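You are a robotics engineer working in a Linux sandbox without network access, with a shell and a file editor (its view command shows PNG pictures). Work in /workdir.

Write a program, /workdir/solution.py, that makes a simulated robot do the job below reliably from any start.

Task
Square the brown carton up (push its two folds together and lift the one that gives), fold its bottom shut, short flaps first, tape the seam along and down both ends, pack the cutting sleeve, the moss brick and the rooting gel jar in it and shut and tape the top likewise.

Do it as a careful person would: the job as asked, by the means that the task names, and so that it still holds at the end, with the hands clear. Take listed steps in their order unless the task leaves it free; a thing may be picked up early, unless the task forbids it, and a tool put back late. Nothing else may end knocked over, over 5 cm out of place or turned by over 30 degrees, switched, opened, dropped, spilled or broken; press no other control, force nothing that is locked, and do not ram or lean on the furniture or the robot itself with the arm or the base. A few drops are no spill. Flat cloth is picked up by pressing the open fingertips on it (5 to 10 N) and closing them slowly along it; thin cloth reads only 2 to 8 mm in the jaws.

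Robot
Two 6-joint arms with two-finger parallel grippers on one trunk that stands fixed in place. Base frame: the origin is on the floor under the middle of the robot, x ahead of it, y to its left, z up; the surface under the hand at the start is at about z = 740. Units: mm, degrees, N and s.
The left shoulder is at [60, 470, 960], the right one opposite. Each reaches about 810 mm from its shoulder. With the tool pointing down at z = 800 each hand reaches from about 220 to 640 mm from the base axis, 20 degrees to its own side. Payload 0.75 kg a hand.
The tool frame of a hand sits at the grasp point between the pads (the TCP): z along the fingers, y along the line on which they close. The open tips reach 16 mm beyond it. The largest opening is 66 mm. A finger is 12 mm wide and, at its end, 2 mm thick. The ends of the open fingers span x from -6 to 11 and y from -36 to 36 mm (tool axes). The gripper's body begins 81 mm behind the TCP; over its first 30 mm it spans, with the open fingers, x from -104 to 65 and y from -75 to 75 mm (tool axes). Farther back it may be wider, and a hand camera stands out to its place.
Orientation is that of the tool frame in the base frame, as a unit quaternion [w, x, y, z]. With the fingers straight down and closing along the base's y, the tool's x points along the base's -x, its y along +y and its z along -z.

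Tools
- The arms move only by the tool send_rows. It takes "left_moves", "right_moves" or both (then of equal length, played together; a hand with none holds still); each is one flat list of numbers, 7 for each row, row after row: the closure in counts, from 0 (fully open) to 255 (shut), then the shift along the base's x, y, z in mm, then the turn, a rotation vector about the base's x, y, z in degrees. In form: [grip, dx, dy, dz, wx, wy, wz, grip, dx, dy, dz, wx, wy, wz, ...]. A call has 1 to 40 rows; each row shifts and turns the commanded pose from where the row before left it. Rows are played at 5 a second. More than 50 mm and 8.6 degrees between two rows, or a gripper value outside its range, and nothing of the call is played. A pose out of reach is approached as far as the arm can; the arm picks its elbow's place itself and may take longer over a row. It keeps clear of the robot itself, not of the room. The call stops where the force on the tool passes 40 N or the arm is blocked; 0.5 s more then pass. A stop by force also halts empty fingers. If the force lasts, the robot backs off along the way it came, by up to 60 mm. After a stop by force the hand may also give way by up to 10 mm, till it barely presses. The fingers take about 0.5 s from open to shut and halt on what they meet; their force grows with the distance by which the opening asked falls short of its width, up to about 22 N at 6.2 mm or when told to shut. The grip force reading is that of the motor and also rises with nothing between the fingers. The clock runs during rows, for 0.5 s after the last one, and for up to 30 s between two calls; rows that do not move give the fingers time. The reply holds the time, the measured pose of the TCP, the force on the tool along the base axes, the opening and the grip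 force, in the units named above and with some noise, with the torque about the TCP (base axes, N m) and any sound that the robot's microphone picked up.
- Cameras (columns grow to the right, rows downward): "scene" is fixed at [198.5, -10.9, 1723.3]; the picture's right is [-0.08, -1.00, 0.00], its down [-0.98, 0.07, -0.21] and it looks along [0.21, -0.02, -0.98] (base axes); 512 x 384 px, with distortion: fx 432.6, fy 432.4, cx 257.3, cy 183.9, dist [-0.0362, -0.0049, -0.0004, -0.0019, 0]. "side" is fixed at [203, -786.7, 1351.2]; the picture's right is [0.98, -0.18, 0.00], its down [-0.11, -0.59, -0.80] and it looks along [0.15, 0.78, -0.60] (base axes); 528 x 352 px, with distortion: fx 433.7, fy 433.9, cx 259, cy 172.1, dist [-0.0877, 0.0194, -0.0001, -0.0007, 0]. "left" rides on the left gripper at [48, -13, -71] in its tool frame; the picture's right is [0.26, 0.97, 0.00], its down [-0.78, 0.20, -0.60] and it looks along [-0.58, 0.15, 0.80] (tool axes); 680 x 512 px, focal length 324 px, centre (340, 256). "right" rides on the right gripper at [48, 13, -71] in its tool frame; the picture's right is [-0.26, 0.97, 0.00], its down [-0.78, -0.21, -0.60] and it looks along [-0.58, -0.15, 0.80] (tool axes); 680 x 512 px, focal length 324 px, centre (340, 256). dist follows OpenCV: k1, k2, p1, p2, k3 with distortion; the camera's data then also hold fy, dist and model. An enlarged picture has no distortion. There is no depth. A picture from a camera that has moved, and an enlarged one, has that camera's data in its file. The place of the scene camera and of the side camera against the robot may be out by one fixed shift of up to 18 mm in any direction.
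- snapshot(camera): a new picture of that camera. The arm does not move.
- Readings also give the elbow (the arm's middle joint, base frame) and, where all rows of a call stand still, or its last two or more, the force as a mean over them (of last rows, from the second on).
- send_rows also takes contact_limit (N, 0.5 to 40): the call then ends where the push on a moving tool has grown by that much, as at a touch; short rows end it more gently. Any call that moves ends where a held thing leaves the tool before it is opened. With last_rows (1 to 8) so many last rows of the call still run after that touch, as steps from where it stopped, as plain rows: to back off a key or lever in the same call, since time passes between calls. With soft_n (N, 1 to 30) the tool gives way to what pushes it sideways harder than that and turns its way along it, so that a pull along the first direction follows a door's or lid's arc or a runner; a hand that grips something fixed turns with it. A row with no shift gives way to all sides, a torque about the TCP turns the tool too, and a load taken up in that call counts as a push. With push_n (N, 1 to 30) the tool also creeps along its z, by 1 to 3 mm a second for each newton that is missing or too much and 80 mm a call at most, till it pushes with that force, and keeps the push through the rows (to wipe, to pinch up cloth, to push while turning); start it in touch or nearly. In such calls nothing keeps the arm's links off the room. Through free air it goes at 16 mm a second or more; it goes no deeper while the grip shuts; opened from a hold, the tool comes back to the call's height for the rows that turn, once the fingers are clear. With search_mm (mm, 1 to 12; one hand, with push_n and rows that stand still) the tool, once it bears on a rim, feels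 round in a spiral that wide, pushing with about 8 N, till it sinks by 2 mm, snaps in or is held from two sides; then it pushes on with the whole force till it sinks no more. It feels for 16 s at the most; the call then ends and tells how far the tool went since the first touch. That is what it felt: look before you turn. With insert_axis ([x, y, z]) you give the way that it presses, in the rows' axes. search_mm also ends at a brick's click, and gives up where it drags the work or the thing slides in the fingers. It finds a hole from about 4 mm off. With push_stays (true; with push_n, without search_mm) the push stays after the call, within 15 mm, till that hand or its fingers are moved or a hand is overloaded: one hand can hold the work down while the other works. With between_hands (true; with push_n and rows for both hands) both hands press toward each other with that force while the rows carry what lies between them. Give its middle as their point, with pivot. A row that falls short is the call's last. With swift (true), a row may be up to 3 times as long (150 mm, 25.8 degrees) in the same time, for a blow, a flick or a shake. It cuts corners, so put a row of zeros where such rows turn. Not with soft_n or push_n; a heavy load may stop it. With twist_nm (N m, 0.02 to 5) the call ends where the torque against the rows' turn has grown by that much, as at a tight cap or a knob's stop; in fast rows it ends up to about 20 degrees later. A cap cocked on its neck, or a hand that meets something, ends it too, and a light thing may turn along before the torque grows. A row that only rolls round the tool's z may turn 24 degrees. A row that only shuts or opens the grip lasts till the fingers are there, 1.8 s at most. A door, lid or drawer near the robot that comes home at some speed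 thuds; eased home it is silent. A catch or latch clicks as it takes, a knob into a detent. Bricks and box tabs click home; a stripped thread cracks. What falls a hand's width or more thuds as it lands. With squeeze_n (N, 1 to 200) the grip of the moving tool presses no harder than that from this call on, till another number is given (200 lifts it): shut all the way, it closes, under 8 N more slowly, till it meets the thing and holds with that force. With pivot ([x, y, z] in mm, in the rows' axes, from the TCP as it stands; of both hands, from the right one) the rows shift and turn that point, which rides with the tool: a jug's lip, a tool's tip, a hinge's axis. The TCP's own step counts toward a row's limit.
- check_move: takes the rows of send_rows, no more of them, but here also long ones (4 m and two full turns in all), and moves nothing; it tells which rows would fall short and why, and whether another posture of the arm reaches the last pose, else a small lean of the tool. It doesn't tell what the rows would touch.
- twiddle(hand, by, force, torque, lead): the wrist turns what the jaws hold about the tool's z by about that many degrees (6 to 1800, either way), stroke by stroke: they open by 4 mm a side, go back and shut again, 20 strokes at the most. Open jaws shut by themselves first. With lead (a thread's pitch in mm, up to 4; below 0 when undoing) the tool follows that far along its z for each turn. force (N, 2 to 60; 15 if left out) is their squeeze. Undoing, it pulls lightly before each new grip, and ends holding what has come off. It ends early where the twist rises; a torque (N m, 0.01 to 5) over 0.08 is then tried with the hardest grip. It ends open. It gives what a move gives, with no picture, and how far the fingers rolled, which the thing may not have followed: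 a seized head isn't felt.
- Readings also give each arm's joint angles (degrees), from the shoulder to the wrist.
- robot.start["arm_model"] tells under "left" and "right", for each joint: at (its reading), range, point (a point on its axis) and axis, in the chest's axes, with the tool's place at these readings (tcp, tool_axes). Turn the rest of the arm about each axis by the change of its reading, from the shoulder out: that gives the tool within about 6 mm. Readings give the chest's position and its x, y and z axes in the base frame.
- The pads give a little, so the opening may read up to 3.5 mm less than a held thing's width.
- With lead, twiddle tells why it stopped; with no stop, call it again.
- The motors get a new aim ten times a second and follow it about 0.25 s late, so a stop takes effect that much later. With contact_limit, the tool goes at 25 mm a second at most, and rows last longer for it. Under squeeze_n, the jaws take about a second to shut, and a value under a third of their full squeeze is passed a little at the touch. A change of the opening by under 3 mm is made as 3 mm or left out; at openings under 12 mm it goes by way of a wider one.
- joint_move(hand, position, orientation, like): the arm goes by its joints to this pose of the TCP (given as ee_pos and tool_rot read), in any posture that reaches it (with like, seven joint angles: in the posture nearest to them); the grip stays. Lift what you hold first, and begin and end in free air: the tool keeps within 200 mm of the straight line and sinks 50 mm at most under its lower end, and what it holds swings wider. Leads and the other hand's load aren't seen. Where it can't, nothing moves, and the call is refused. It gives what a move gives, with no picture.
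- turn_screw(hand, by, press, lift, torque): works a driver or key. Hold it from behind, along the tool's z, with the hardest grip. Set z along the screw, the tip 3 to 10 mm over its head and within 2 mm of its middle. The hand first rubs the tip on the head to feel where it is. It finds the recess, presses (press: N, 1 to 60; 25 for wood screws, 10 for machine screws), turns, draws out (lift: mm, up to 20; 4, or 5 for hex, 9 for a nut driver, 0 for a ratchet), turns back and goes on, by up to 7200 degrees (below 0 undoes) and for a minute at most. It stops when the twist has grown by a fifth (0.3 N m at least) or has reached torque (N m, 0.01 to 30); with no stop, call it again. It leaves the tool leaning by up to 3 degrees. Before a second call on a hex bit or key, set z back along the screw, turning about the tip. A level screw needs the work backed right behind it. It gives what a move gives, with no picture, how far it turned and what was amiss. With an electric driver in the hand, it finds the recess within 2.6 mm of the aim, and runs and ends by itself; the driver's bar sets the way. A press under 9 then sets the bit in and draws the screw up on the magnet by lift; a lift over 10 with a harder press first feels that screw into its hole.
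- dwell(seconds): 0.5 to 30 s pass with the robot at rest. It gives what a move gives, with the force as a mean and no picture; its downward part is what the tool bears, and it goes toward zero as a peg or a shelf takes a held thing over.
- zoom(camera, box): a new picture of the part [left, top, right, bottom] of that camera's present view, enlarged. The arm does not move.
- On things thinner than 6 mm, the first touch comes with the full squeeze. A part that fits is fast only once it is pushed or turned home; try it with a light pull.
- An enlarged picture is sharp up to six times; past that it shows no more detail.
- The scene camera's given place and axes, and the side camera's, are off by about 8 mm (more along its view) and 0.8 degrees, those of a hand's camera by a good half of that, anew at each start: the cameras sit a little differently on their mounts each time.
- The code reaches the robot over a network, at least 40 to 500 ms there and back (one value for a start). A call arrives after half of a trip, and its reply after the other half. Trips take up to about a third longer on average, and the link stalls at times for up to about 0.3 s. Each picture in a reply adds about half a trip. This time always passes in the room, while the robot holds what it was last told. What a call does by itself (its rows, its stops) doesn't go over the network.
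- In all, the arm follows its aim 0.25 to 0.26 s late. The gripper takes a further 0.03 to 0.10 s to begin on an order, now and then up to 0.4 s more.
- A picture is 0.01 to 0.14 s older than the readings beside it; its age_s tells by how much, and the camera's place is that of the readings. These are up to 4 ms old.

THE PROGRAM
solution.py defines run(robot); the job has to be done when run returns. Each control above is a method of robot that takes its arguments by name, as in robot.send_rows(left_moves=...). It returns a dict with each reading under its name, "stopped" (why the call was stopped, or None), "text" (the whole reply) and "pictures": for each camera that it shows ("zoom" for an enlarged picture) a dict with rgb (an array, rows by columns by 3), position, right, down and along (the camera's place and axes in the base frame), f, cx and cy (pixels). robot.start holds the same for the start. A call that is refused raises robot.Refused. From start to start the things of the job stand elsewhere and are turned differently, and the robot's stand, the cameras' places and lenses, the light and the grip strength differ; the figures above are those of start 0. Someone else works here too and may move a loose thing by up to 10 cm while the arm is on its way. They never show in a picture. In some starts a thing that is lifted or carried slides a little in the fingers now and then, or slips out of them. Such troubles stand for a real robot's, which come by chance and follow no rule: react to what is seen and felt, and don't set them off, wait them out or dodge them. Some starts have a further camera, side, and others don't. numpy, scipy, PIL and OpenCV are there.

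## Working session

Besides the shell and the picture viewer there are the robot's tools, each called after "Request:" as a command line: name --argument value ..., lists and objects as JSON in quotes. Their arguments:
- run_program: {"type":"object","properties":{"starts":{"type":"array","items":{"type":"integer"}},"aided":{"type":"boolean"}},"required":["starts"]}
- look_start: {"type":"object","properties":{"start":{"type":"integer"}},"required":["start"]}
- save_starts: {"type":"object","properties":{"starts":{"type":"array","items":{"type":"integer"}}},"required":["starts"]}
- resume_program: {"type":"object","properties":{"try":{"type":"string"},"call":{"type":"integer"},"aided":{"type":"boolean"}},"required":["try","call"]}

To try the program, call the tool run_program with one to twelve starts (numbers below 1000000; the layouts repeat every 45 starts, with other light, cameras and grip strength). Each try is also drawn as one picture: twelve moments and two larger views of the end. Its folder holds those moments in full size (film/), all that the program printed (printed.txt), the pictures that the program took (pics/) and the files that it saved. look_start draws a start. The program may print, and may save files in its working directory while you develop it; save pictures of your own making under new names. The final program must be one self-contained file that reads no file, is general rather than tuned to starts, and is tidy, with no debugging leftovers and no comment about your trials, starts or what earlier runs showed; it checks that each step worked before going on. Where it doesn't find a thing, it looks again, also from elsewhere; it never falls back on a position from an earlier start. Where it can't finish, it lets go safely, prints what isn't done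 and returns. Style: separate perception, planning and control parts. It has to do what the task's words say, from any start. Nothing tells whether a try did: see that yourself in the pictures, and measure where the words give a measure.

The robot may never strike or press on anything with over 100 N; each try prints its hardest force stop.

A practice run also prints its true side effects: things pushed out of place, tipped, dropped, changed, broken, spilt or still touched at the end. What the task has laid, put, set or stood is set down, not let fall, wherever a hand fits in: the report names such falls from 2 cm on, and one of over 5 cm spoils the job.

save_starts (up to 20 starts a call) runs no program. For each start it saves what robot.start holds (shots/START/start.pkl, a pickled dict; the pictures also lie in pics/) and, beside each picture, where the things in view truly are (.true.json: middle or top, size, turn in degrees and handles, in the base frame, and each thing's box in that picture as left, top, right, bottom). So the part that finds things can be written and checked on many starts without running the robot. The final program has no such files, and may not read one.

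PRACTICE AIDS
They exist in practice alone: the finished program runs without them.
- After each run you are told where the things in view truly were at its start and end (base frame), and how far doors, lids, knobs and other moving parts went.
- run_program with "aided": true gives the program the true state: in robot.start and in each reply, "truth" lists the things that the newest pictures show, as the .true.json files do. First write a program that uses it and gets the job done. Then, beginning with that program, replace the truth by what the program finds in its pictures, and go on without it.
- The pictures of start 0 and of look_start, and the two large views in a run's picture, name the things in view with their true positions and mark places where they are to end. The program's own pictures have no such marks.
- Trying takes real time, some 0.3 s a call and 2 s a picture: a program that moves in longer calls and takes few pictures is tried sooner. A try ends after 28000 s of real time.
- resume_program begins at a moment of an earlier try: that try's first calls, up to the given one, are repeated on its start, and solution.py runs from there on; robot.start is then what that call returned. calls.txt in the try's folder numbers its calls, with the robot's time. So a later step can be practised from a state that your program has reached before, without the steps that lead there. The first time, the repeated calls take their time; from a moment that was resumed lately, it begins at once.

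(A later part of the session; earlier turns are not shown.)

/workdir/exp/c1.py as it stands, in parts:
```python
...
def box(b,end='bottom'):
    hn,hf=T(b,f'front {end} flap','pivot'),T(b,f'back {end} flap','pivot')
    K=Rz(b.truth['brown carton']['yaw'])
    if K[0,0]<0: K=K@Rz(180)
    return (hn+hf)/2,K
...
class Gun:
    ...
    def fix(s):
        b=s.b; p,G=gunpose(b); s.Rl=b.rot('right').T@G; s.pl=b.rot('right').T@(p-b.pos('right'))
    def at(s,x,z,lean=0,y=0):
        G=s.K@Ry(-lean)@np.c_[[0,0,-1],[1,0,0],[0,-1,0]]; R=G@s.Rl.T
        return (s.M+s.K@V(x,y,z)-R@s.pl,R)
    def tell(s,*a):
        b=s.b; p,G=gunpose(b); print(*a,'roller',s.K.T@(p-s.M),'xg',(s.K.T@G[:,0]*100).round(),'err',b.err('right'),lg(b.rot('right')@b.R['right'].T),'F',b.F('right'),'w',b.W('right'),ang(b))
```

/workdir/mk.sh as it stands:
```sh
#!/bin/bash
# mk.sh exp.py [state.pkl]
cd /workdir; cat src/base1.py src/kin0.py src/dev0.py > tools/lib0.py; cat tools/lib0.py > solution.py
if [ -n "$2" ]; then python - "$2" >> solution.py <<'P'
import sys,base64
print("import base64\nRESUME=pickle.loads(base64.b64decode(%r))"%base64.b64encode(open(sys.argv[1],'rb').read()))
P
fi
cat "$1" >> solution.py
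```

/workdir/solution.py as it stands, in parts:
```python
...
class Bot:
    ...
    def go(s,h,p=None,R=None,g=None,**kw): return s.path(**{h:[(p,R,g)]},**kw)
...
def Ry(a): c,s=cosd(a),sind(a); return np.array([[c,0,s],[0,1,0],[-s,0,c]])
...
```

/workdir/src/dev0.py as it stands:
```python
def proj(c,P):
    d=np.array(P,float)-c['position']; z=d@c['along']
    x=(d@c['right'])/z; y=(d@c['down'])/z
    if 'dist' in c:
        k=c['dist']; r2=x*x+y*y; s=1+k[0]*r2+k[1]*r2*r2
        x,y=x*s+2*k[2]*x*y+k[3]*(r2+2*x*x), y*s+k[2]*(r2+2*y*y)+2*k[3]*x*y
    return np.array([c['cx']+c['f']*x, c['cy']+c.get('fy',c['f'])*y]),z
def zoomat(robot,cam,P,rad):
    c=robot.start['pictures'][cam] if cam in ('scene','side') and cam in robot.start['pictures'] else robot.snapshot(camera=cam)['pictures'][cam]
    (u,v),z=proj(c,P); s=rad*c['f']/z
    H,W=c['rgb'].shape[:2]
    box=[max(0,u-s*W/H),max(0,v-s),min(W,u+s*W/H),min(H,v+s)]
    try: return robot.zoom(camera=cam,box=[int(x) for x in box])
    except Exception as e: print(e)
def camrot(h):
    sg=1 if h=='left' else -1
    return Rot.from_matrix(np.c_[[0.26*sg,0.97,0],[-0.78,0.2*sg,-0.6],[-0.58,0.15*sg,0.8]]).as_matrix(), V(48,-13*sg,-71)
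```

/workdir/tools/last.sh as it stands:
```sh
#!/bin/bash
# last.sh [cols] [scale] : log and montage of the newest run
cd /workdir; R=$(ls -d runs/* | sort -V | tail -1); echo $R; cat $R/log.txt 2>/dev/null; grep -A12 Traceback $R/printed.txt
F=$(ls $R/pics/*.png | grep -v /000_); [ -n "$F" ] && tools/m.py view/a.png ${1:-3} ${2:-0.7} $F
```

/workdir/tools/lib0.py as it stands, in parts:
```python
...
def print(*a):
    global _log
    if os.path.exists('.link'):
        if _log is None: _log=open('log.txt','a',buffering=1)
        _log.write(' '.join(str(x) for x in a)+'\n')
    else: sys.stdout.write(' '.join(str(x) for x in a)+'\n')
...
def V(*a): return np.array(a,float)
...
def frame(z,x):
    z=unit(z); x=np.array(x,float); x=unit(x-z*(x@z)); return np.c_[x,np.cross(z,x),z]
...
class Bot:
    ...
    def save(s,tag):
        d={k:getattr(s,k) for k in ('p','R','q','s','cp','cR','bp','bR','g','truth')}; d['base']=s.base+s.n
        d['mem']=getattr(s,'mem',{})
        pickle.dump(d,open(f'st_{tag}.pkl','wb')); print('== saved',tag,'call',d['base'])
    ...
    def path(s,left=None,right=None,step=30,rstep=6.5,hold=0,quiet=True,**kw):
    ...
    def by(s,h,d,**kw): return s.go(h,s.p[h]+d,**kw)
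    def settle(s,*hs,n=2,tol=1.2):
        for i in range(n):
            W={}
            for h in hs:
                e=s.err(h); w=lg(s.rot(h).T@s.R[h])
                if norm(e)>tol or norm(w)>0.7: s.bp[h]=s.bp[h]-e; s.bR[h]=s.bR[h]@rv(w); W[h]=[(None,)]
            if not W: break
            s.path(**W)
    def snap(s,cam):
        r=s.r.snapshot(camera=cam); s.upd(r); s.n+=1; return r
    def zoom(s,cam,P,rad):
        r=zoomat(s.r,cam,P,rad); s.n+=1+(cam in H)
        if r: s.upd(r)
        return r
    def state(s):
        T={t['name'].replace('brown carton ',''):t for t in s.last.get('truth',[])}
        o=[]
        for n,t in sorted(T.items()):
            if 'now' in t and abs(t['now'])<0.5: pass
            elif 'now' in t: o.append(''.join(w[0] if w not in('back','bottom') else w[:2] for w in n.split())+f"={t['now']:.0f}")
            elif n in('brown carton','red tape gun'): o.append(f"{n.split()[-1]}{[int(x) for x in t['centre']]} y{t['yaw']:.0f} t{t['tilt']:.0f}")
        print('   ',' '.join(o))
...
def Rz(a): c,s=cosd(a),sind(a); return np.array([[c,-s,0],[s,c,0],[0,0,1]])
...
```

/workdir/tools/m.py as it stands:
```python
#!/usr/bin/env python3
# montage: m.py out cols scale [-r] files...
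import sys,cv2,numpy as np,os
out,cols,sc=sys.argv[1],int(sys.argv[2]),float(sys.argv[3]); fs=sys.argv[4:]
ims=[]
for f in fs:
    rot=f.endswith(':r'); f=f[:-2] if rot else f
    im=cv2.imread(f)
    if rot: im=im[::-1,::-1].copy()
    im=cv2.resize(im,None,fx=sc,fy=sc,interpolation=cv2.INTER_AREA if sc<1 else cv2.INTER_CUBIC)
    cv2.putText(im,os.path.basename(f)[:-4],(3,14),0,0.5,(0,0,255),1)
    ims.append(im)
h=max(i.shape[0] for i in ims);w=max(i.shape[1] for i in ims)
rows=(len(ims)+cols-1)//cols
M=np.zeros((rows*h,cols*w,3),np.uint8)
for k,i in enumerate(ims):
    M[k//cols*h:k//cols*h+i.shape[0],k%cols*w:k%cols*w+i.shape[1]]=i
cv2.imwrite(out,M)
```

Request:
resume_program --try "033_start43" --call 149 --aided true

```text
start 43: the program crashed; ended at 290 s after 1 calls; force stops 0; side effects: swap carton back bottom is still touched; tape gun is still touched; swap carton front bottom is still touched; picture: runs/034_start43/film.png
truly, at the start (base frame, mm): brown carton middle [430.0, -145.0, 742.0], turned -90.0 degrees; cutting sleeve middle [560.0, 120.0, 759.0], turned -90.0 degrees; brown carton inside top [385.0, -145.0, 818.0], turned -90.0 degrees; moss brick middle [460.0, 120.0, 756.0], turned -90.0 degrees; rooting gel jar middle [360.0, 120.0, 760.0], turned -90.0 degrees; brown carton front bottom flap middle [341.0, -145.0, 742.0], turned to 0.0 degrees (shut 90.0, open 0.0); brown carton left bottom flap middle [345.0, -110.0, 748.0], turned to 0.0 degrees (shut 90.0, open 0.0); brown carton back bottom flap middle [341.0, -295.0, 751.0], turned to 0.0 degrees (shut 90.0, open 0.0); brown carton left wall middle [430.0, -110.0, 748.0], turned to 2.0 degrees (shut 90.0, open 0.0); brown carton back wall middle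 [430.0, -295.0, 751.0], turned to 178.0 degrees (shut 90.0, open 0.0); brown carton front top flap middle [519.0, -145.0, 742.0], turned to 0.0 degrees (shut 90.0, open 0.0); brown carton left top flap middle [515.0, -110.0, 748.0], turned to 0.0 degrees (shut 90.0, open 0.0); brown carton back top flap middle [519.0, -295.0, 751.0], turned to 0.0 degrees (shut 90.0, open 0.0); red tape gun middle [470.0, -560.0, 769.0], turned 0.0 degrees
truly, at the end (base frame, mm): brown carton middle [417.0, -21.0, 866.0], turned 177.0 degrees; cutting sleeve middle [560.0, 120.0, 759.0], turned -90.0 degrees; brown carton inside top [413.0, -97.0, 911.0], turned 177.0 degrees; moss brick middle [465.0, 140.0, 756.0], turned -91.0 degrees; rooting gel jar middle [360.0, 120.0, 760.0], turned -90.0 degrees; brown carton back bottom flap middle [407.0, -136.0, 917.0], turned to 90.6 degrees (shut 90.0, open 0.0); brown carton front bottom flap middle [415.0, -59.0, 921.0], turned to 84.2 degrees (shut 90.0, open 0.0); brown carton right bottom flap middle [337.0, -94.0, 907.0], turned to 99.1 degrees (shut 90.0, open 0.0); brown carton back wall middle [405.0, -174.0, 866.0], turned to 91.5 degrees (shut 90.0, open 0.0); brown carton left bottom flap middle [484.0, -101.0, 911.0], turned to 93.5 degrees (shut 90.0, open 0.0); brown carton right wall middle [299.0, -91.0, 866.0], turned to 88.5 degrees (shut 90.0, open 0.0); red tape gun middle [461.0, -405.0, 1022.0], turned -135.0 degrees; brown carton left wall middle [522.0, -104.0, 866.0], turned to 88.5 degrees (shut 90.0, open 0.0); brown carton back top flap middle [405.0, -174.0, 778.0], turned to 0.1 degrees (shut 90.0, open 0.0); brown carton right top flap middle [299.0, -91.0, 782.0], turned to -0.0 degrees (shut 90.0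, open 0.0); brown carton front top flap middle [417.0, -22.0, 778.0], turned to 1.5 degrees (shut 90.0, open 0.0)
truly, parts that move: brown carton front bottom flap turns from 90 (shut) to 0 (open) degrees: 0 at the start, 0 to 87 on the way, 84.2 at the end; brown carton left bottom flap turns from 90 (shut) to 0 (open) degrees: 0 at the start, 0 to 93.5 on the way, 93.5 at the end; brown carton back bottom flap turns from 90 (shut) to 0 (open) degrees: 0 at the start, 0 to 90.6 on the way, 90.6 at the end; brown carton left wall turns from 90 (shut) to 0 (open) degrees: 2 at the start, 2 to 88.7 on the way, 88.5 at the end; brown carton back wall turns from 90 (shut) to 0 (open) degrees: 178 at the start, 91.3 to 178 on the way, 91.5 at the end; brown carton front top flap turns from 90 (shut) to 0 (open) degrees: 0 at the start, -1 to 2.1 on the way, 1.5 at the end; brown carton left top flap turns from 90 (shut) to 0 (open) degrees: 0 at the start, 0 to 0.1 on the way, 0.1 at the end; brown carton back top flap turns from 90 (shut) to 0 (open) degrees: 0 at the start, -0.3 to 3.7 on the way, 0.1 at the end
Traceback (most recent call last):
  File "solution.py", line 205, in run
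    b.path(right=[g.at(145,50,0,-150),g.at(145,50)]); b.settle('right'); b.snap('scene'); g.fix(); g.tell('above')
    ~~~~~~^^^^^^^^^^^^^^^^^^^^^^^^^^^^^^^^^^^^^^^^^^
  File "solution.py", line 82, in path
    rr={h:s.aim(h,p+d*k/n,rv(w*k/n)@R) for h,(p,R,d,w,g0,g) in seg.items()}
          ~~~~~^^^^^^^^^^^^^^^^^^^^^^^
  File "solution.py", line 64, in aim
    if q is None: raise RuntimeError(f'unreachable {h} {p}')
                  ^^^^^^^^^^^^^^^^^^^^^^^^^^^^^^^^^^^^^^^^^^
RuntimeError: unreachable right [ 565.3 -274.5 1195.3]
```

```bash
cd /workdir; tools/last.sh 4 0.8 | cut -c1-250
```

```text
runs/034_start43
    babof=91 baw=92 carton[417, -21, 866] y177 t90 fbof=84 ftf=2 lbof=94 lw=88 gun[461, -405, 1022] y-135 t87 rbof=99 rw=88
Traceback (most recent call last):
  File "solution.py", line 205, in run
    b.path(right=[g.at(145,50,0,-150),g.at(145,50)]); b.settle('right'); b.snap('scene'); g.fix(); g.tell('above')
    ~~~~~~^^^^^^^^^^^^^^^^^^^^^^^^^^^^^^^^^^^^^^^^^^
  File "solution.py", line 82, in path
    rr={h:s.aim(h,p+d*k/n,rv(w*k/n)@R) for h,(p,R,d,w,g0,g) in seg.items()}
          ~~~~~^^^^^^^^^^^^^^^^^^^^^^^
  File "solution.py", line 64, in aim
    if q is None: raise RuntimeError(f'unreachable {h} {p}')
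```

View /workdir/view/a.png

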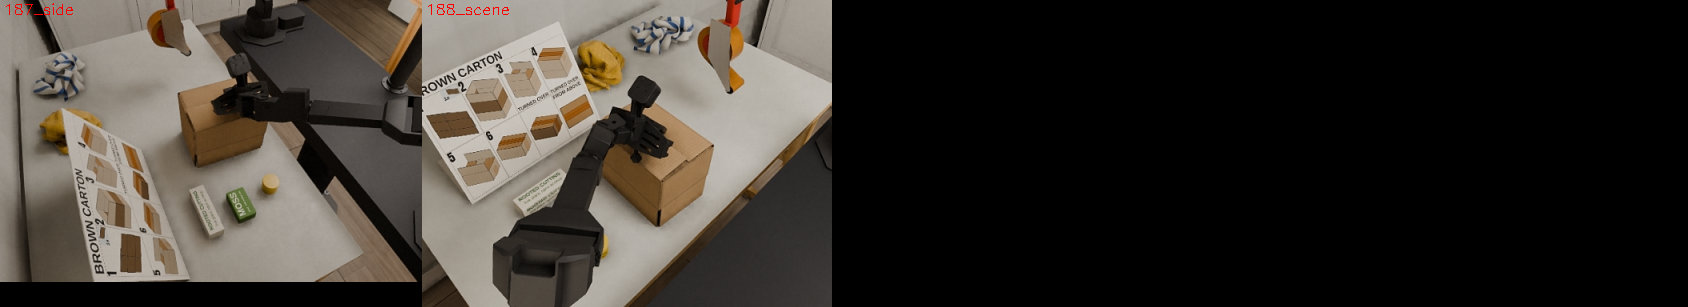

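```bash
cd /workdir; cat > exp/e17.py <<'E'
def run(robot):
    b=Bot(robot); b.snap('scene'); b.state()
    M,K=box(b); g=Gun(b,M,K)
    b.path(right=[g.at(140,-45,15,-200),g.at(140,-45,15,-120)]); b.settle('right'); b.snap('scene'); g.fix(); g.tell('above')
    b.path(right=[g.at(140,-45,15)],step=15); b.settle('right'); g.tell('beside')
    for x,z,l in ((130,-45,15),(120,-45,15),(112,-45,15),(112,-30,15),(112,-15,15),(112,0,18),(110,8,20),(100,6,20),(80,4,20),(60,4,20),(40,4,20),(20,4,20)):
        b.path(right=[g.at(x,z,l)],step=4); g.tell(x,z)
        if (x,z) in((112,-45),(112,0),(80,4),(20,4)): b.zoom('side',M+K@V(90,0,0),110)
    b.zoom('scene',M+K@V(90,0,0),110)
    print(b.last['text']); b.save('half')
E
cat exp/c1.py exp/e17.py > exp/x.py; ./mk.sh exp/x.py runs/033_start43/st_gun.pkl
```

```text
(no output)
```

Request:
resume_program --try "033_start43" --call 149 --aided true

```text
start 43: the program ran to its end; ended at 315 s after 26 calls; force stops 0; side effects: swap carton back bottom is still touched; tape gun is still touched; picture: runs/035_start43/film.png
truly, at the start (base frame, mm): brown carton middle [430.0, -145.0, 742.0], turned -90.0 degrees; cutting sleeve middle [560.0, 120.0, 759.0], turned -90.0 degrees; brown carton inside top [385.0, -145.0, 818.0], turned -90.0 degrees; moss brick middle [460.0, 120.0, 756.0], turned -90.0 degrees; rooting gel jar middle [360.0, 120.0, 760.0], turned -90.0 degrees; brown carton front bottom flap middle [341.0, -145.0, 742.0], turned to 0.0 degrees (shut 90.0, open 0.0); brown carton left bottom flap middle [345.0, -110.0, 748.0], turned to 0.0 degrees (shut 90.0, open 0.0); brown carton back bottom flap middle [341.0, -295.0, 751.0], turned to 0.0 degrees (shut 90.0, open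 0.0); brown carton left wall middle [430.0, -110.0, 748.0], turned to 2.0 degrees (shut 90.0, open 0.0); brown carton back wall middle [430.0, -295.0, 751.0], turned to 178.0 degrees (shut 90.0, open 0.0); brown carton front top flap middle [519.0, -145.0, 742.0], turned to 0.0 degrees (shut 90.0, open 0.0); brown carton left top flap middle [515.0, -110.0, 748.0], turned to 0.0 degrees (shut 90.0, open 0.0); brown carton back top flap middle [519.0, -295.0, 751.0], turned to 0.0 degrees (shut 90.0, open 0.0); red tape gun middle [470.0, -560.0, 769.0], turned 0.0 degrees
truly, at the end (base frame, mm): brown carton middle [406.0, -20.0, 866.0], turned 177.0 degrees; cutting sleeve middle [560.0, 120.0, 759.0], turned -90.0 degrees; brown carton inside top [402.0, -97.0, 911.0], turned 177.0 degrees; moss brick middle [465.0, 140.0, 756.0], turned -91.0 degrees; rooting gel jar middle [360.0, 120.0, 760.0], turned -90.0 degrees; brown carton back bottom flap middle [407.0, -136.0, 917.0], turned to 90.3 degrees (shut 90.0, open 0.0); brown carton front bottom flap middle [404.0, -58.0, 917.0], turned to 89.7 degrees (shut 90.0, open 0.0); brown carton right bottom flap middle [331.0, -91.0, 907.0], turned to 99.1 degrees (shut 90.0, open 0.0); brown carton back wall middle [404.0, -174.0, 866.0], turned to 87.6 degrees (shut 90.0, open 0.0); brown carton left bottom flap middle [479.0, -103.0, 912.0], turned to 91.3 degrees (shut 90.0, open 0.0); brown carton right wall middle [294.0, -91.0, 866.0], turned to 92.4 degrees (shut 90.0, open 0.0); red tape gun middle [452.0, -103.0, 1080.0], turned 0.0 degrees; brown carton left wall middle [517.0, -103.0, 866.0], turned to 92.4 degrees (shut 90.0, open 0.0); brown carton back top flap middle [405.0, -174.0, 778.0], turned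 to 0.1 degrees (shut 90.0, open 0.0); brown carton right top flap middle [294.0, -91.0, 782.0], turned to -0.0 degrees (shut 90.0, open 0.0); brown carton front top flap middle [406.0, -21.0, 778.0], turned to 1.4 degrees (shut 90.0, open 0.0)
truly, parts that move: brown carton front bottom flap turns from 90 (shut) to 0 (open) degrees: 0 at the start, 0 to 90.3 on the way, 89.7 at the end; brown carton left bottom flap turns from 90 (shut) to 0 (open) degrees: 0 at the start, 0 to 93.5 on the way, 91.3 at the end; brown carton back bottom flap turns from 90 (shut) to 0 (open) degrees: 0 at the start, 0 to 90.6 on the way, 90.3 at the end; brown carton left wall turns from 90 (shut) to 0 (open) degrees: 2 at the start, 2 to 92.4 on the way, 92.4 at the end; brown carton back wall turns from 90 (shut) to 0 (open) degrees: 178 at the start, 87.6 to 178 on the way, 87.6 at the end; brown carton front top flap turns from 90 (shut) to 0 (open) degrees: 0 at the start, 0 to 1.5 on the way, 1.4 at the end; brown carton left top flap turns from 90 (shut) to 0 (open) degrees: 0 at the start, 0 to 0 on the way, 0 at the end; brown carton back top flap turns from 90 (shut) to 0 (open) degrees: 0 at the start, 0 to 0.2 on the way, 0.1 at the end
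```

```bash
cd /workdir; tools/last.sh 4 0.8 | cut -c1-250
```

```text
runs/035_start43
    babof=91 baw=92 carton[417, -21, 866] y177 t90 fbof=84 ftf=2 lbof=94 lw=88 gun[461, -405, 1022] y-135 t87 rbof=99 rw=88
above roller [ 139.4 -121.1  -46.2] xg [ 26.   0. -96.] err [-0.5 -0.3 -0.3] [-0.2  0.4  0.3] F [-7.9 -1.4 -6.1] w 21.8 ([84.2, 90.6, 93.5, 99.1], [417.0, -21.0, 866.0], 177.0)
beside roller [140.7  -0.4 -48.1] xg [ 25.   0. -97.] err [ 1.2 -0.  -2.1] [ 0.2 -0.   0. ] F [8.6 4.8 0.4] w 21.8 ([84.2, 90.6, 93.5, 99.1], [417.0, -21.0, 866.0], 177.0)
130 -45 roller [132.1  -2.6 -54. ] xg [ 25.  -1. -97.] err [ 3.2  0.5 -7.8] [-0.2  0.4  0.2] F [14.9  8.4  0. ] w 21.8 ([84.2, 90.6, 93.5, 99.1], [417.0, -21.0, 866.0], 177.0)
120 -45 roller [129.7  -3.8 -52.3] xg [ 27.  -1. -96.] err [ 4.9 -1.5 -6.7] [-0.3 -0.5  0.2] F [16.   7.3 -1. ] w 21.8 ([84.2, 90.6, 93.5, 99.1], [417.0, -21.0, 866.0], 177.0)
112 -45 roller [131.   -4.8 -51.5] xg [ 30.  -1. -95.] err [ 7.9 -2.8 -6.7] [-0.6 -0.9  0.1] F [17.4  5.7 -0.8] w 21.8 ([84.2, 90.6, 93.5, 99.1], [417.0, -21.0, 866.0], 177.0)
112 -30 roller [128.   -5.4 -36.5] xg [ 30.  -1. -95.] err [ 4.9 -2.9 -6.9] [-0.7 -0.8  0.4] F [-6.1 -5.5 -9.2] w 21.8 ([84.2, 90.6, 93.5, 99.1], [417.0, -21.0, 866.0], 177.0)
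112 -15 roller [126.9  -2.9 -17.5] xg [ 30.   0. -95.] err [ 3.5 -2.6 -2.7] [-0.4 -1.1  0.5] F [-8.  -7.1 -9.5] w 21.8 ([84.2, 90.6, 93.5, 99.1], [417.0, -21.0, 866.0], 177.0)
112 0 roller [127.9  -1.7  -6.6] xg [ 34.   0. -94.] err [ 6.  -1.2 -6.8] [-0.5 -0.5  0.2] F [15.5  6.7  1.2] w 21.8 ([84.2, 90.6, 93.5, 99.1], [417.0, -21.0, 866.0], 177.0)
110 8 roller [124.8  -2.5   3.5] xg [ 38.  -1. -93.] err [ 5.3 -0.3 -4.7] [-0.5 -0.7  0.3] F [13.4  7.5  1.4] w 21.8 ([84.2, 90.6, 93.5, 99.1], [417.0, -21.0, 866.0], 177.0)
100 6 roller [123.1  -0.9   6.8] xg [ 40.   1. -92.] err [ 6.9 -2.4 -1.2] [-0.2 -1.8  0.3] F [14.4  6.   2.2] w 21.8 ([84.2, 90.6, 93.5, 99.1], [417.0, -21.0, 866.0], 177.0)
80 4 roller [123.4  -1.6   7. ] xg [ 47.   1. -88.] err [ 9.6 -3.6 -3.4] [-0.8 -2.1  0.6] F [15.1  6.   1.4] w 22.9 ([84.2, 90.6, 93.5, 99.1], [417.0, -21.0, 866.0], 177.0)
60 4 roller [114.1  -5.1  10. ] xg [ 50.  -0. -86.] err [11.1 -4.  -3.6] [-1.1 -2.8  0.8] F [16.4  5.7  0.9] w 23.7 ([83.6, 90.4, 93.0, 99.1], [409.0, -21.0, 866.0], 177.0)
40 4 roller [75.   5.6 13.9] xg [ 46.   3. -89.] err [2.2 0.1 4.9] [ 0.3 -1.7  0.5] F [8.6 6.  4.4] w 23.1 ([90.3, 90.3, 91.3, 99.1], [406.0, -20.0, 866.0], 177.0)
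20 4 roller [63.3  0.5 15.1] xg [ 47.   2. -88.] err [ 8.5 -3.7  4.9] [ 0.4 -2.1 -0.4] F [12.1  4.5  4.9] w 23.1 ([89.7, 90.3, 91.3, 99.1], [406.0, -20.0, 866.0], 177.0)
time_s: 315.0
left_ee_pos: [383.5, -113.8, 930.2]
left_tool_rot: [0.345, 0.641, 0.591, -0.348]
left_wrist_force: [-3.6, 1.2, 8.6]
left_ft_torque: [-0.35, -0.53, 0.33]
left_gripper_width: 0.0
left_grip_force: 16.6
left_joint angles: [51.3, 43.1, 0.0, 67.3, 64.8, 38.5, -85.7]
left_elbow: [214.8, 275.8, 1138.2]
right_ee_pos: [390.8, -99.1, 1163.3]
right_tool_rot: [-0.138, 0.593, 0.673, 0.421]
right_wrist_force: [12.1, 4.5, 4.9]
right_ft_torque: [-0.06, -0.15, -0.1]
right_gripper_width: 23.1
right_grip_force: 21.1
right_joint angles: [40.0, -1.6, 0.0, 87.2, 28.5, 48.7, 112.7]
right_elbow: [99.0, -436.9, 1262.0]
right joints allow a turn about the tool's z of: [60.0, -290.0]
chest position: [-0.2, 0.1, 960.1]
chest axes: [[1.0, 0.0, 0.0001], [0.0, 1.0, 0.0], [-0.0001, 0.0, 1.0]]
== saved half call 174
```

View /workdir/view/a.png

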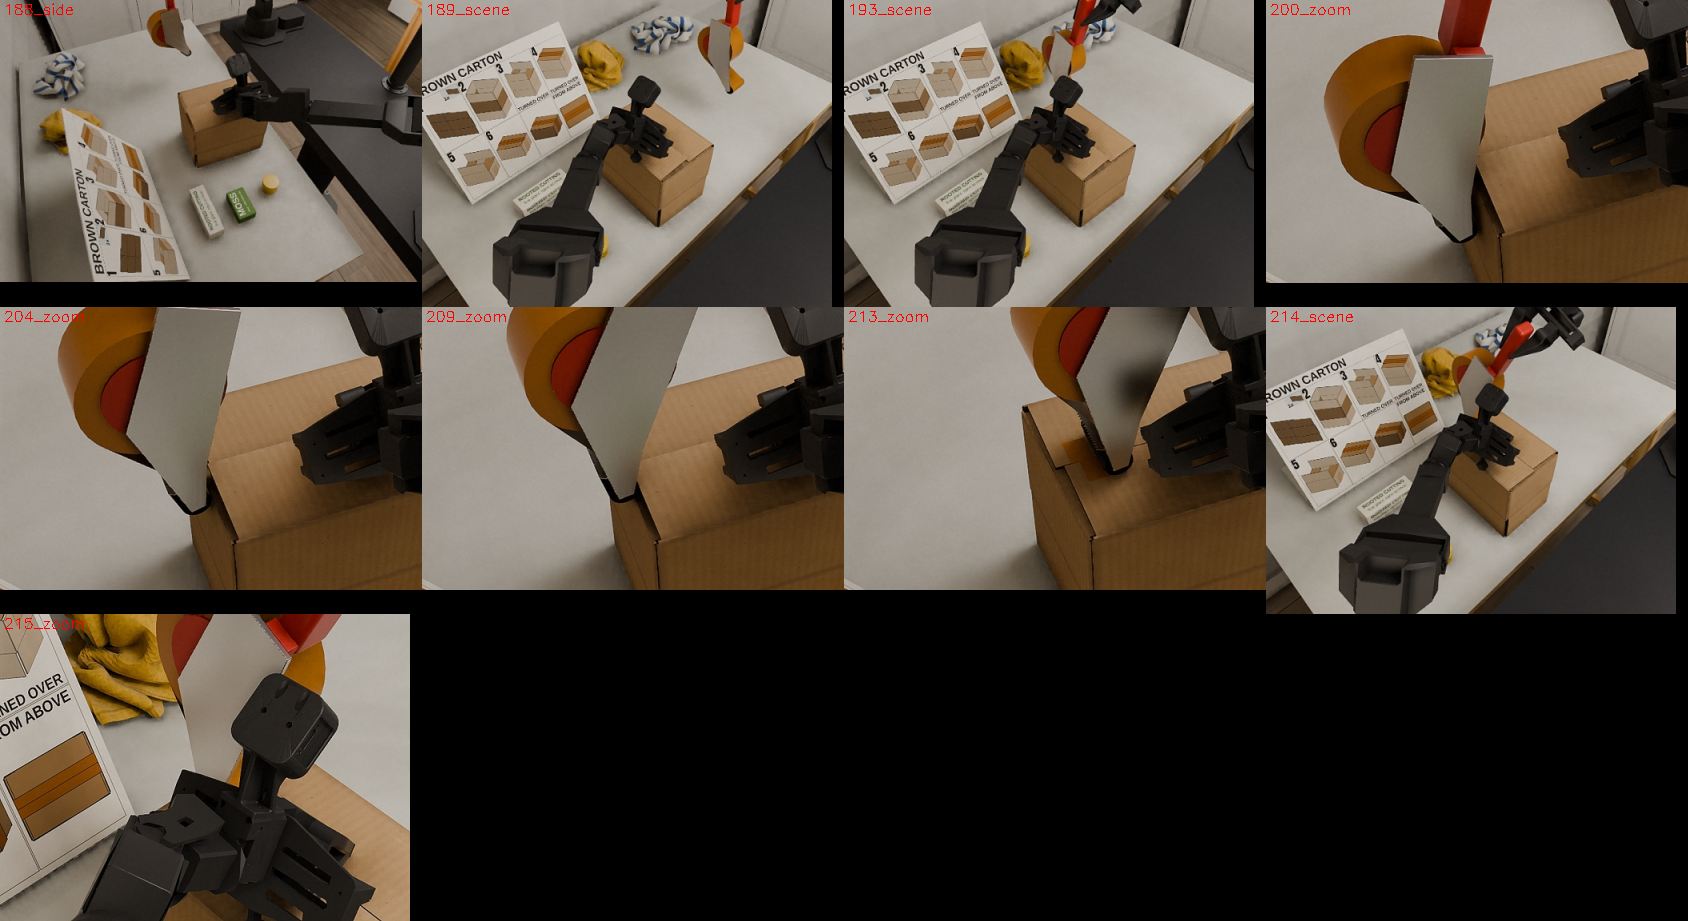

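```bash
cd /workdir; python - <<'P'
import cv2
a=cv2.imread('runs/035_start43/pics/213_zoom.png')[60:300,190:450]; b=cv2.imread('runs/035_start43/pics/200_zoom.png')[110:350,130:390]
import numpy as np
im=np.hstack([a,b]); im=cv2.resize(im,None,fx=3,fy=3,interpolation=cv2.INTER_CUBIC); im=(255*(im/255.)**0.6).astype('uint8')
cv2.imwrite('view/a.png',im)
P
```

```text
(no output)
```

View /workdir/view/a.png

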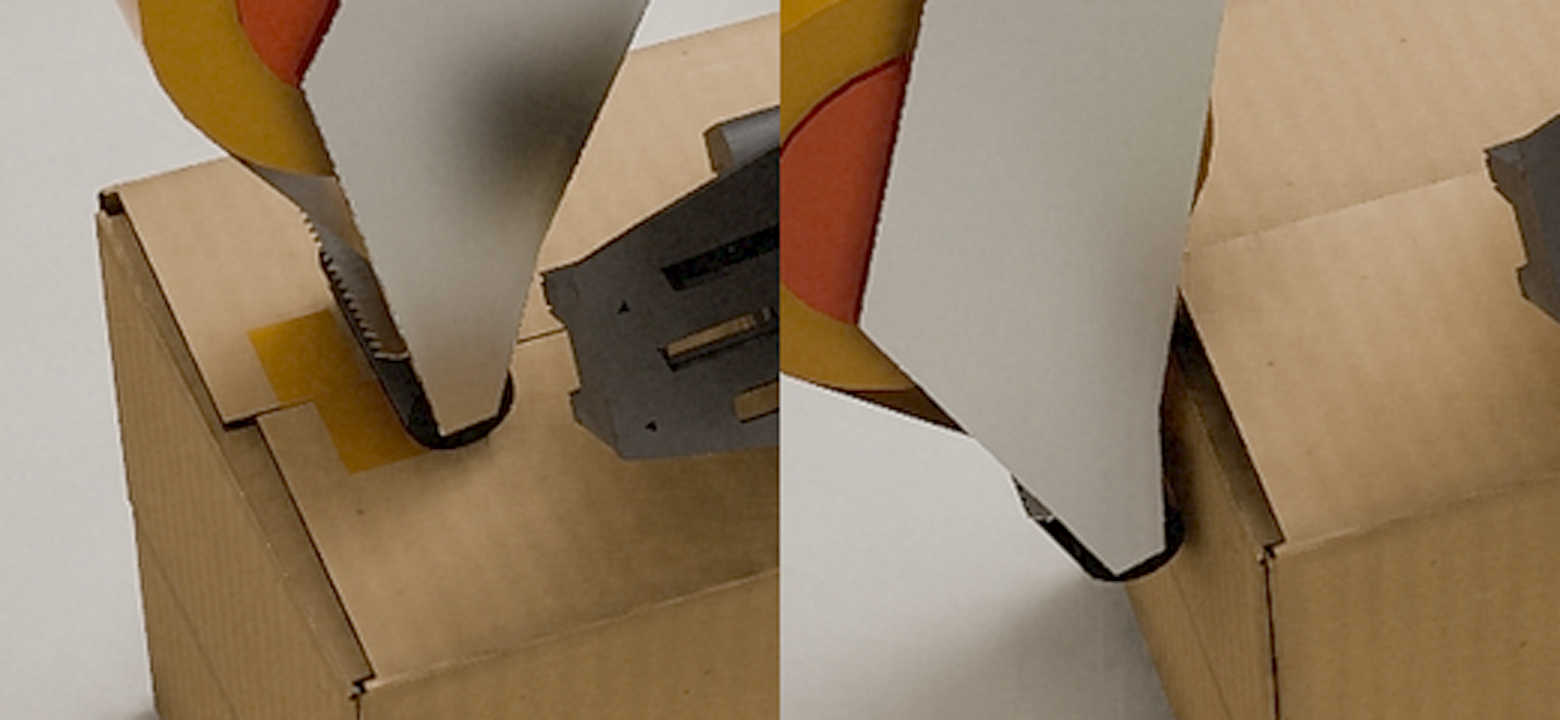

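```bash
cd /workdir; cat > exp/e18.py <<'E'
def run(robot):
    b=Bot(robot); b.snap('scene'); b.state()
    M,K=box(b); g=Gun(b,M,K); g.tell('start')
    for x,z,l in ((60,6,15),(50,6,5),(35,6,-5),(20,6,-10)):
        b.path(right=[g.at(x,z,l)],step=4,rstep=2); g.tell(x,z)
    b.by('left',[0,15,25],step=5); g.tell('left off'); b.by('left',[0,30,25],step=5); g.tell('left off')
    b.zoom('side',M+K@V(60,0,0),110)
    b.path(left=[(M+K@V(-60,120,90),K@frame([0.2,-1,-0.5],[0,0,1])@Rz(90))])
    for x,z,l in ((0,6,-10),(-20,6,-10),(-40,6,-10),(-60,6,-10)):
        b.path(right=[g.at(x,z,l)],step=4,rstep=2); g.tell(x,z)
    b.zoom('scene',M,130); b.snap('left')
    b.save('most')
E
cat exp/c1.py exp/e18.py > exp/x.py; ./mk.sh exp/x.py runs/035_start43/st_half.pkl
```

```text
(no output)
```

Request:
resume_program --try "035_start43" --call 174 --aided true

```text
start 43: the program crashed; ended at 321 s after 3 calls; force stops 0; side effects: swap carton back bottom is still touched; tape gun is still touched; picture: runs/036_start43/film.png
truly, at the start (base frame, mm): brown carton middle [430.0, -145.0, 742.0], turned -90.0 degrees; cutting sleeve middle [560.0, 120.0, 759.0], turned -90.0 degrees; brown carton inside top [385.0, -145.0, 818.0], turned -90.0 degrees; moss brick middle [460.0, 120.0, 756.0], turned -90.0 degrees; rooting gel jar middle [360.0, 120.0, 760.0], turned -90.0 degrees; brown carton front bottom flap middle [341.0, -145.0, 742.0], turned to 0.0 degrees (shut 90.0, open 0.0); brown carton left bottom flap middle [345.0, -110.0, 748.0], turned to 0.0 degrees (shut 90.0, open 0.0); brown carton back bottom flap middle [341.0, -295.0, 751.0], turned to 0.0 degrees (shut 90.0, open 0.0); brown carton left wall middle [430.0, -110.0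, 748.0], turned to 2.0 degrees (shut 90.0, open 0.0); brown carton back wall middle [430.0, -295.0, 751.0], turned to 178.0 degrees (shut 90.0, open 0.0); brown carton front top flap middle [519.0, -145.0, 742.0], turned to 0.0 degrees (shut 90.0, open 0.0); brown carton left top flap middle [515.0, -110.0, 748.0], turned to 0.0 degrees (shut 90.0, open 0.0); brown carton back top flap middle [519.0, -295.0, 751.0], turned to 0.0 degrees (shut 90.0, open 0.0); red tape gun middle [470.0, -560.0, 769.0], turned 0.0 degrees
truly, at the end (base frame, mm): brown carton middle [406.0, -20.0, 866.0], turned 177.0 degrees; cutting sleeve middle [560.0, 120.0, 759.0], turned -90.0 degrees; brown carton inside top [402.0, -97.0, 911.0], turned 177.0 degrees; moss brick middle [465.0, 140.0, 756.0], turned -91.0 degrees; rooting gel jar middle [360.0, 120.0, 760.0], turned -90.0 degrees; brown carton back bottom flap middle [407.0, -136.0, 917.0], turned to 90.3 degrees (shut 90.0, open 0.0); brown carton front bottom flap middle [404.0, -58.0, 917.0], turned to 90.0 degrees (shut 90.0, open 0.0); brown carton right bottom flap middle [331.0, -91.0, 907.0], turned to 99.1 degrees (shut 90.0, open 0.0); brown carton left bottom flap middle [479.0, -103.0, 912.0], turned to 91.3 degrees (shut 90.0, open 0.0); brown carton back wall middle [404.0, -174.0, 866.0], turned to 87.6 degrees (shut 90.0, open 0.0); brown carton right wall middle [294.0, -91.0, 866.0], turned to 92.4 degrees (shut 90.0, open 0.0); red tape gun middle [486.0, -102.0, 1072.0], turned -172.0 degrees; brown carton left wall middle [517.0, -103.0, 866.0], turned to 92.4 degrees (shut 90.0, open 0.0); brown carton back top flap middle [404.0, -174.0, 778.0], turned to 0.1 degrees (shut 90.0, open 0.0); brown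 carton front top flap middle [406.0, -21.0, 778.0], turned to 1.4 degrees (shut 90.0, open 0.0); brown carton right top flap middle [294.0, -91.0, 782.0], turned to -0.0 degrees (shut 90.0, open 0.0)
truly, parts that move: brown carton front bottom flap turns from 90 (shut) to 0 (open) degrees: 0 at the start, 0 to 90.3 on the way, 90 at the end; brown carton left bottom flap turns from 90 (shut) to 0 (open) degrees: 0 at the start, 0 to 93.5 on the way, 91.3 at the end; brown carton back bottom flap turns from 90 (shut) to 0 (open) degrees: 0 at the start, 0 to 90.6 on the way, 90.3 at the end; brown carton left wall turns from 90 (shut) to 0 (open) degrees: 2 at the start, 2 to 92.4 on the way, 92.4 at the end; brown carton back wall turns from 90 (shut) to 0 (open) degrees: 178 at the start, 87.6 to 178 on the way, 87.6 at the end; brown carton front top flap turns from 90 (shut) to 0 (open) degrees: 0 at the start, 0 to 1.5 on the way, 1.4 at the end; brown carton left top flap turns from 90 (shut) to 0 (open) degrees: 0 at the start, 0 to 0 on the way, 0 at the end; brown carton back top flap turns from 90 (shut) to 0 (open) degrees: 0 at the start, 0 to 0.2 on the way, 0.1 at the end
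Traceback (most recent call last):
  File "solution.py", line 206, in run
    b.path(right=[g.at(x,z,l)],step=4,rstep=2); g.tell(x,z)
    ~~~~~~^^^^^^^^^^^^^^^^^^^^^^^^^^^^^^^^^^^^
  File "solution.py", line 82, in path
    rr={h:s.aim(h,p+d*k/n,rv(w*k/n)@R) for h,(p,R,d,w,g0,g) in seg.items()}
          ~~~~~^^^^^^^^^^^^^^^^^^^^^^^
  File "solution.py", line 64, in aim
    if q is None: raise RuntimeError(f'unreachable {h} {p}')
                  ^^^^^^^^^^^^^^^^^^^^^^^^^^^^^^^^^^^^^^^^^^
RuntimeError: unreachable right [ 496.1  -98.9 1162.5]
```

```bash
cd /workdir; tools/last.sh 4 0.8 | cut -c1-250
```

```text
runs/036_start43
    babof=90 baw=88 carton[406, -20, 866] y177 t90 fbof=90 ftf=1 lbof=91 lw=92 gun[452, -103, 1080] y0 t91 rbof=99 rw=92
start roller [69.3  0.5 15.1] xg [ 47.   2. -88.] err [ 8.5 -3.8  5.1] [ 0.4 -2.1 -0.5] F [12.8  5.4  4.5] w 23.1 ([89.7, 90.3, 91.3, 99.1], [406.0, -20.0, 866.0], 177.0)
60 6 roller [59.9  1.5 14. ] xg [ 25.   1. -97.] err [ 1.5 -1.5  7.8] [ 0.8 -1.4  0.1] F [-8.2 -4.7 -5.3] w 22.6 ([89.9, 90.3, 91.3, 99.1], [406.0, -20.0, 866.0], 177.0)
50 6 roller [31.1 -0.9 14. ] xg [  -0.   -0. -100.] err [ 0.4 -0.6  4.4] [ 0.6 -0.8 -0.1] F [-11.5  -6.5  -9.4] w 21.8 ([90.0, 90.3, 91.3, 99.1], [406.0, -20.0, 866.0], 177.0)
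Traceback (most recent call last):
  File "solution.py", line 206, in run
    b.path(right=[g.at(x,z,l)],step=4,rstep=2); g.tell(x,z)
    ~~~~~~^^^^^^^^^^^^^^^^^^^^^^^^^^^^^^^^^^^^
  File "solution.py", line 82, in path
    rr={h:s.aim(h,p+d*k/n,rv(w*k/n)@R) for h,(p,R,d,w,g0,g) in seg.items()}
          ~~~~~^^^^^^^^^^^^^^^^^^^^^^^
  File "solution.py", line 64, in aim
    if q is None: raise RuntimeError(f'unreachable {h} {p}')
```

View /workdir/view/a.png

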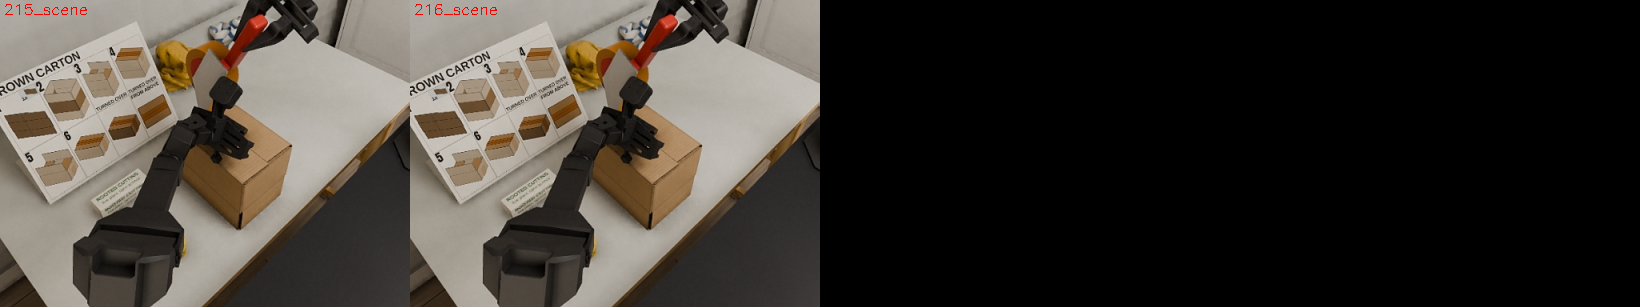

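```bash
cd /workdir; cat > tools/dry.py <<'E'
"""dry run of solution.py against a robot that goes exactly where it is wanted (reach/syntax check)"""
import sys,os,pickle,io,contextlib,numpy as np,traceback
os.chdir('/tmp'); G={'__name__':'dry'}; exec(open('/workdir/solution.py').read(),G)
st=pickle.load(open(f'/workdir/shots/{os.environ.get("ST",43)}/start.pkl','rb')); R=G.get('RESUME')
B=[None]; oi=G['Bot'].__init__
def init(s,r): B[0]=s; oi(s,r)
G['Bot'].__init__=init
class Fake:
    class Refused(Exception): pass
    def __init__(s):
        s.start=dict(st); s.start['stopped']=None; s.start['text']=''
        if R: s.fill(s.start,R)
    def fill(s,d,S):
        for h in ('left','right'):
            d[h+'_ee_pos']=list(S['p'][h]); d[h+'_tool_rot']=G['R2q'](S['R'][h]); d[h+'_joint angles']=list(np.insert(S['q'][h],2,0))
        d['truth']=[]; return d
    def any(s,**k): return s.fill(dict(s.start),B[0].__dict__)
    send_rows=snapshot=zoom=dwell=any
out=[]; G['print']=lambda *a: out.append(' '.join(map(str,a)))
try: G['run'](Fake()); print('dry ok')
except Exception: print('\n'.join(out[-2:])[:400]); print(''.join(traceback.format_exc().splitlines(True)[-9:]))
lim=[o for o in out if o.startswith('!!')]
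if lim: print(len(lim),lim[0],lim[-1])
E
cat > exp/e18.py <<'E'
def run(robot):
    b=Bot(robot); b.snap('scene'); b.state()
    M,K=box(b); g=Gun(b,M,K); g.tell('start')
    for x,z,l in ((60,6,15),(55,6,8)):
        b.path(right=[g.at(x,z,l)],step=4,rstep=2); g.tell(x,z)
    g.pl=V(-175.7,-43,158.5); g.Rl=Ry(42.1)@np.c_[[-1,0,0],[0,1,0],[0,0,-1]]
    for x,z,l in ((25,6,3),(15,6,3)):
        b.path(right=[g.at(x,z,l)],step=4,rstep=2); g.tell(x,z)
    b.by('left',[0,15,25],step=5); g.tell('left off'); b.by('left',[0,30,25],step=5); g.tell('left off')
    b.zoom('side',M+K@V(60,0,0),110)
    b.path(left=[(M+K@V(-60,140,90),K@frame([0,-1,-0.5],[0,0,-1]))])
    for x,z,l in ((0,6,0),(-20,6,0),(-40,6,0),(-60,6,0)):
        b.path(right=[g.at(x,z,l)],step=4,rstep=2); g.tell(x,z)
    b.zoom('scene',M,130); b.snap('left')
    b.save('most')
E
cat > go.sh <<'E'
#!/bin/bash
# go.sh exp.py [state]
cd /workdir; cat exp/c1.py $1 > exp/x.py; ./mk.sh exp/x.py $2; python tools/dry.py
E
chmod +x go.sh; ./go.sh exp/e18.py runs/035_start43/st_half.pkl; python - <<'P'
import sys; sys.path.insert(0,'/workdir/tools'); from lib0 import *
Rl=Ry(42.1)@np.c_[[-1,0,0],[0,1,0],[0,0,-1]]; print(Rl*100, Rl@V(226,-33,0))
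P
```

```text
dry ok
[[-74.2   0.  -67. ]
 [  0.  100.    0. ]
 [ 67.    0.  -74.2]] [-167.7  -33.   151.5]
```

Request:
resume_program --try "035_start43" --call 174 --aided true

```text
start 43: the program ran to its end; ended at 335 s after 16 calls; force stops 0; side effects: tape gun is still touched; picture: runs/037_start43/film.png
truly, at the start (base frame, mm): brown carton middle [430.0, -145.0, 742.0], turned -90.0 degrees; cutting sleeve middle [560.0, 120.0, 759.0], turned -90.0 degrees; brown carton inside top [385.0, -145.0, 818.0], turned -90.0 degrees; moss brick middle [460.0, 120.0, 756.0], turned -90.0 degrees; rooting gel jar middle [360.0, 120.0, 760.0], turned -90.0 degrees; brown carton front bottom flap middle [341.0, -145.0, 742.0], turned to 0.0 degrees (shut 90.0, open 0.0); brown carton left bottom flap middle [345.0, -110.0, 748.0], turned to 0.0 degrees (shut 90.0, open 0.0); brown carton back bottom flap middle [341.0, -295.0, 751.0], turned to 0.0 degrees (shut 90.0, open 0.0); brown carton left wall middle [430.0, -110.0, 748.0], turned to 2.0 degrees (shut 90.0, open 0.0); brown carton back wall middle [430.0, -295.0, 751.0], turned to 178.0 degrees (shut 90.0, open 0.0); brown carton front top flap middle [519.0, -145.0, 742.0], turned to 0.0 degrees (shut 90.0, open 0.0); brown carton left top flap middle [515.0, -110.0, 748.0], turned to 0.0 degrees (shut 90.0, open 0.0); brown carton back top flap middle [519.0, -295.0, 751.0], turned to 0.0 degrees (shut 90.0, open 0.0); red tape gun middle [470.0, -560.0, 769.0], turned 0.0 degrees
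truly, at the end (base frame, mm): brown carton middle [406.0, -20.0, 866.0], turned 177.0 degrees; cutting sleeve middle [560.0, 120.0, 759.0], turned -90.0 degrees; brown carton inside top [402.0, -97.0, 911.0], turned 177.0 degrees; moss brick middle [465.0, 140.0, 756.0], turned -91.0 degrees; rooting gel jar middle [360.0, 120.0, 760.0], turned -90.0 degrees; red tape gun middle [404.0, -99.0, 1071.0], turned 179.0 degrees; brown carton front bottom flap middle [404.0, -58.0, 917.0], turned to 90.2 degrees (shut 90.0, open 0.0); brown carton right bottom flap middle [331.0, -91.0, 907.0], turned to 99.1 degrees (shut 90.0, open 0.0); brown carton right wall middle [294.0, -91.0, 866.0], turned to 92.4 degrees (shut 90.0, open 0.0); brown carton back bottom flap middle [407.0, -136.0, 917.0], turned to 90.3 degrees (shut 90.0, open 0.0); brown carton left bottom flap middle [479.0, -103.0, 912.0], turned to 91.3 degrees (shut 90.0, open 0.0); brown carton front top flap middle [406.0, -21.0, 778.0], turned to 1.4 degrees (shut 90.0, open 0.0); brown carton left wall middle [517.0, -103.0, 866.0], turned to 92.4 degrees (shut 90.0, open 0.0); brown carton back wall middle [404.0, -174.0, 866.0], turned to 87.6 degrees (shut 90.0, open 0.0); brown carton right top flap middle [294.0, -91.0, 782.0], turned to -0.0 degrees (shut 90.0, open 0.0); brown carton left top flap middle [517.0, -103.0, 782.0], turned to 0.1 degrees (shut 90.0, open 0.0)
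truly, parts that move: brown carton front bottom flap turns from 90 (shut) to 0 (open) degrees: 0 at the start, 0 to 90.2 on the way, 90.2 at the end; brown carton left bottom flap turns from 90 (shut) to 0 (open) degrees: 0 at the start, 0 to 91.3 on the way, 91.3 at the end; brown carton back bottom flap turns from 90 (shut) to 0 (open) degrees: 0 at the start, 0 to 90.4 on the way, 90.3 at the end; brown carton left wall turns from 90 (shut) to 0 (open) degrees: 2 at the start, 2 to 92.4 on the way, 92.4 at the end; brown carton back wall turns from 90 (shut) to 0 (open) degrees: 178 at the start, 87.6 to 178 on the way, 87.6 at the end; brown carton front top flap turns from 90 (shut) to 0 (open) degrees: 0 at the start, 0 to 1.4 on the way, 1.4 at the end; brown carton left top flap turns from 90 (shut) to 0 (open) degrees: 0 at the start, 0 to 0.1 on the way, 0.1 at the end; brown carton back top flap turns from 90 (shut) to 0 (open) degrees: 0 at the start, 0 to 0 on the way, 0 at the end
```

```bash
cd /workdir; sed -i 's#^F=.*#F=$(ls $R/pics/*.png | grep -v /000_ | tail -n ${3:-99}); [ -n "$F" ] \&\& tools/m.py view/a.png ${1:-3} ${2:-0.7} $F#' tools/last.sh; tools/last.sh 3 0.9 3 | cut -c1-250
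```

```text
runs/037_start43
    babof=90 baw=88 carton[406, -20, 866] y177 t90 fbof=90 ftf=1 lbof=91 lw=92 gun[452, -103, 1080] y0 t91 rbof=99 rw=92
start roller [69.3  0.5 15.1] xg [ 47.   2. -88.] err [ 8.5 -3.8  5.1] [ 0.4 -2.1 -0.5] F [12.8  5.4  4.5] w 23.1 ([89.7, 90.3, 91.3, 99.1], [406.0, -20.0, 866.0], 177.0)
60 6 roller [59.9  1.5 14. ] xg [ 25.   1. -97.] err [ 1.5 -1.5  7.8] [ 0.8 -1.4  0.1] F [-8.2 -4.7 -5.3] w 22.6 ([89.9, 90.3, 91.3, 99.1], [406.0, -20.0, 866.0], 177.0)
55 6 roller [41.1 -1.7 13.6] xg [   8.   -1. -100.] err [ 0.4 -0.7  5.7] [ 0.6 -1.1 -0.2] F [-10.5  -6.2  -8.4] w 21.8 ([90.0, 90.3, 91.3, 99.1], [406.0, -20.0, 866.0], 177.0)
25 6 roller [35.7 -0.1 13.6] xg [   5.    1. -100.] err [ 0.9 -1.2 12.5] [ 1.3 -1.5 -0. ] F [11.   7.4 10.8] w 21.8 ([90.2, 90.4, 91.3, 99.1], [406.0, -20.0, 866.0], 177.0)
15 6 roller [24.5  3.  13.6] xg [   5.    2. -100.] err [ 0.3 -0.7 12.5] [ 1.6 -1.4 -0.2] F [11.6  4.9  8.6] w 21.8 ([90.2, 90.4, 91.3, 99.1], [406.0, -20.0, 866.0], 177.0)
left off roller [24.5  3.  13.6] xg [   5.    2. -100.] err [-0.1 -0.7 12.5] [ 1.6 -1.4 -0.2] F [10.7  5.1  8.8] w 21.8 ([90.2, 90.4, 91.3, 99.1], [406.0, -20.0, 866.0], 177.0)
left off roller [22.   2.9 14.1] xg [   4.    2. -100.] err [-0.3 -0.4 12.6] [ 1.6 -1.4 -0.2] F [9.8 4.1 7.2] w 21.8 ([90.2, 90.4, 91.3, 99.1], [406.0, -20.0, 866.0], 177.0)
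0 6 roller [ 6.6 -0.2 13.6] xg [  -1.    1. -100.] err [-0.1 -0.2 12. ] [ 1.5 -1.1 -0.5] F [-10.   -4.5  -1.6] w 21.8 ([90.2, 90.4, 91.3, 99.1], [406.0, -20.0, 866.0], 177.0)
-20 6 roller [-12.3  -1.5  12.5] xg [  -1.   -0. -100.] err [ 1.  0. 12.] [ 1.6 -1.1 -0.6] F [10.4  6.2  7.8] w 21.8 ([90.2, 90.3, 91.3, 99.1], [406.0, -20.0, 866.0], 177.0)
-40 6 roller [-32.3  -3.   12.5] xg [  -1.   -0. -100.] err [ 1.  -0.3 11.9] [ 1.2 -1.1 -0.2] F [9.9 5.5 7.4] w 21.8 ([90.2, 90.3, 91.3, 99.1], [406.0, -20.0, 866.0], 177.0)
-60 6 roller [-53.9  -2.1  14.1] xg [  -2.   -0. -100.] err [ 1.5  0.6 12.2] [ 1.2 -1.2 -0.3] F [8.7 5.4 7.4] w 21.8 ([90.2, 90.3, 91.3, 99.1], [406.0, -20.0, 866.0], 177.0)
== saved most call 189
```

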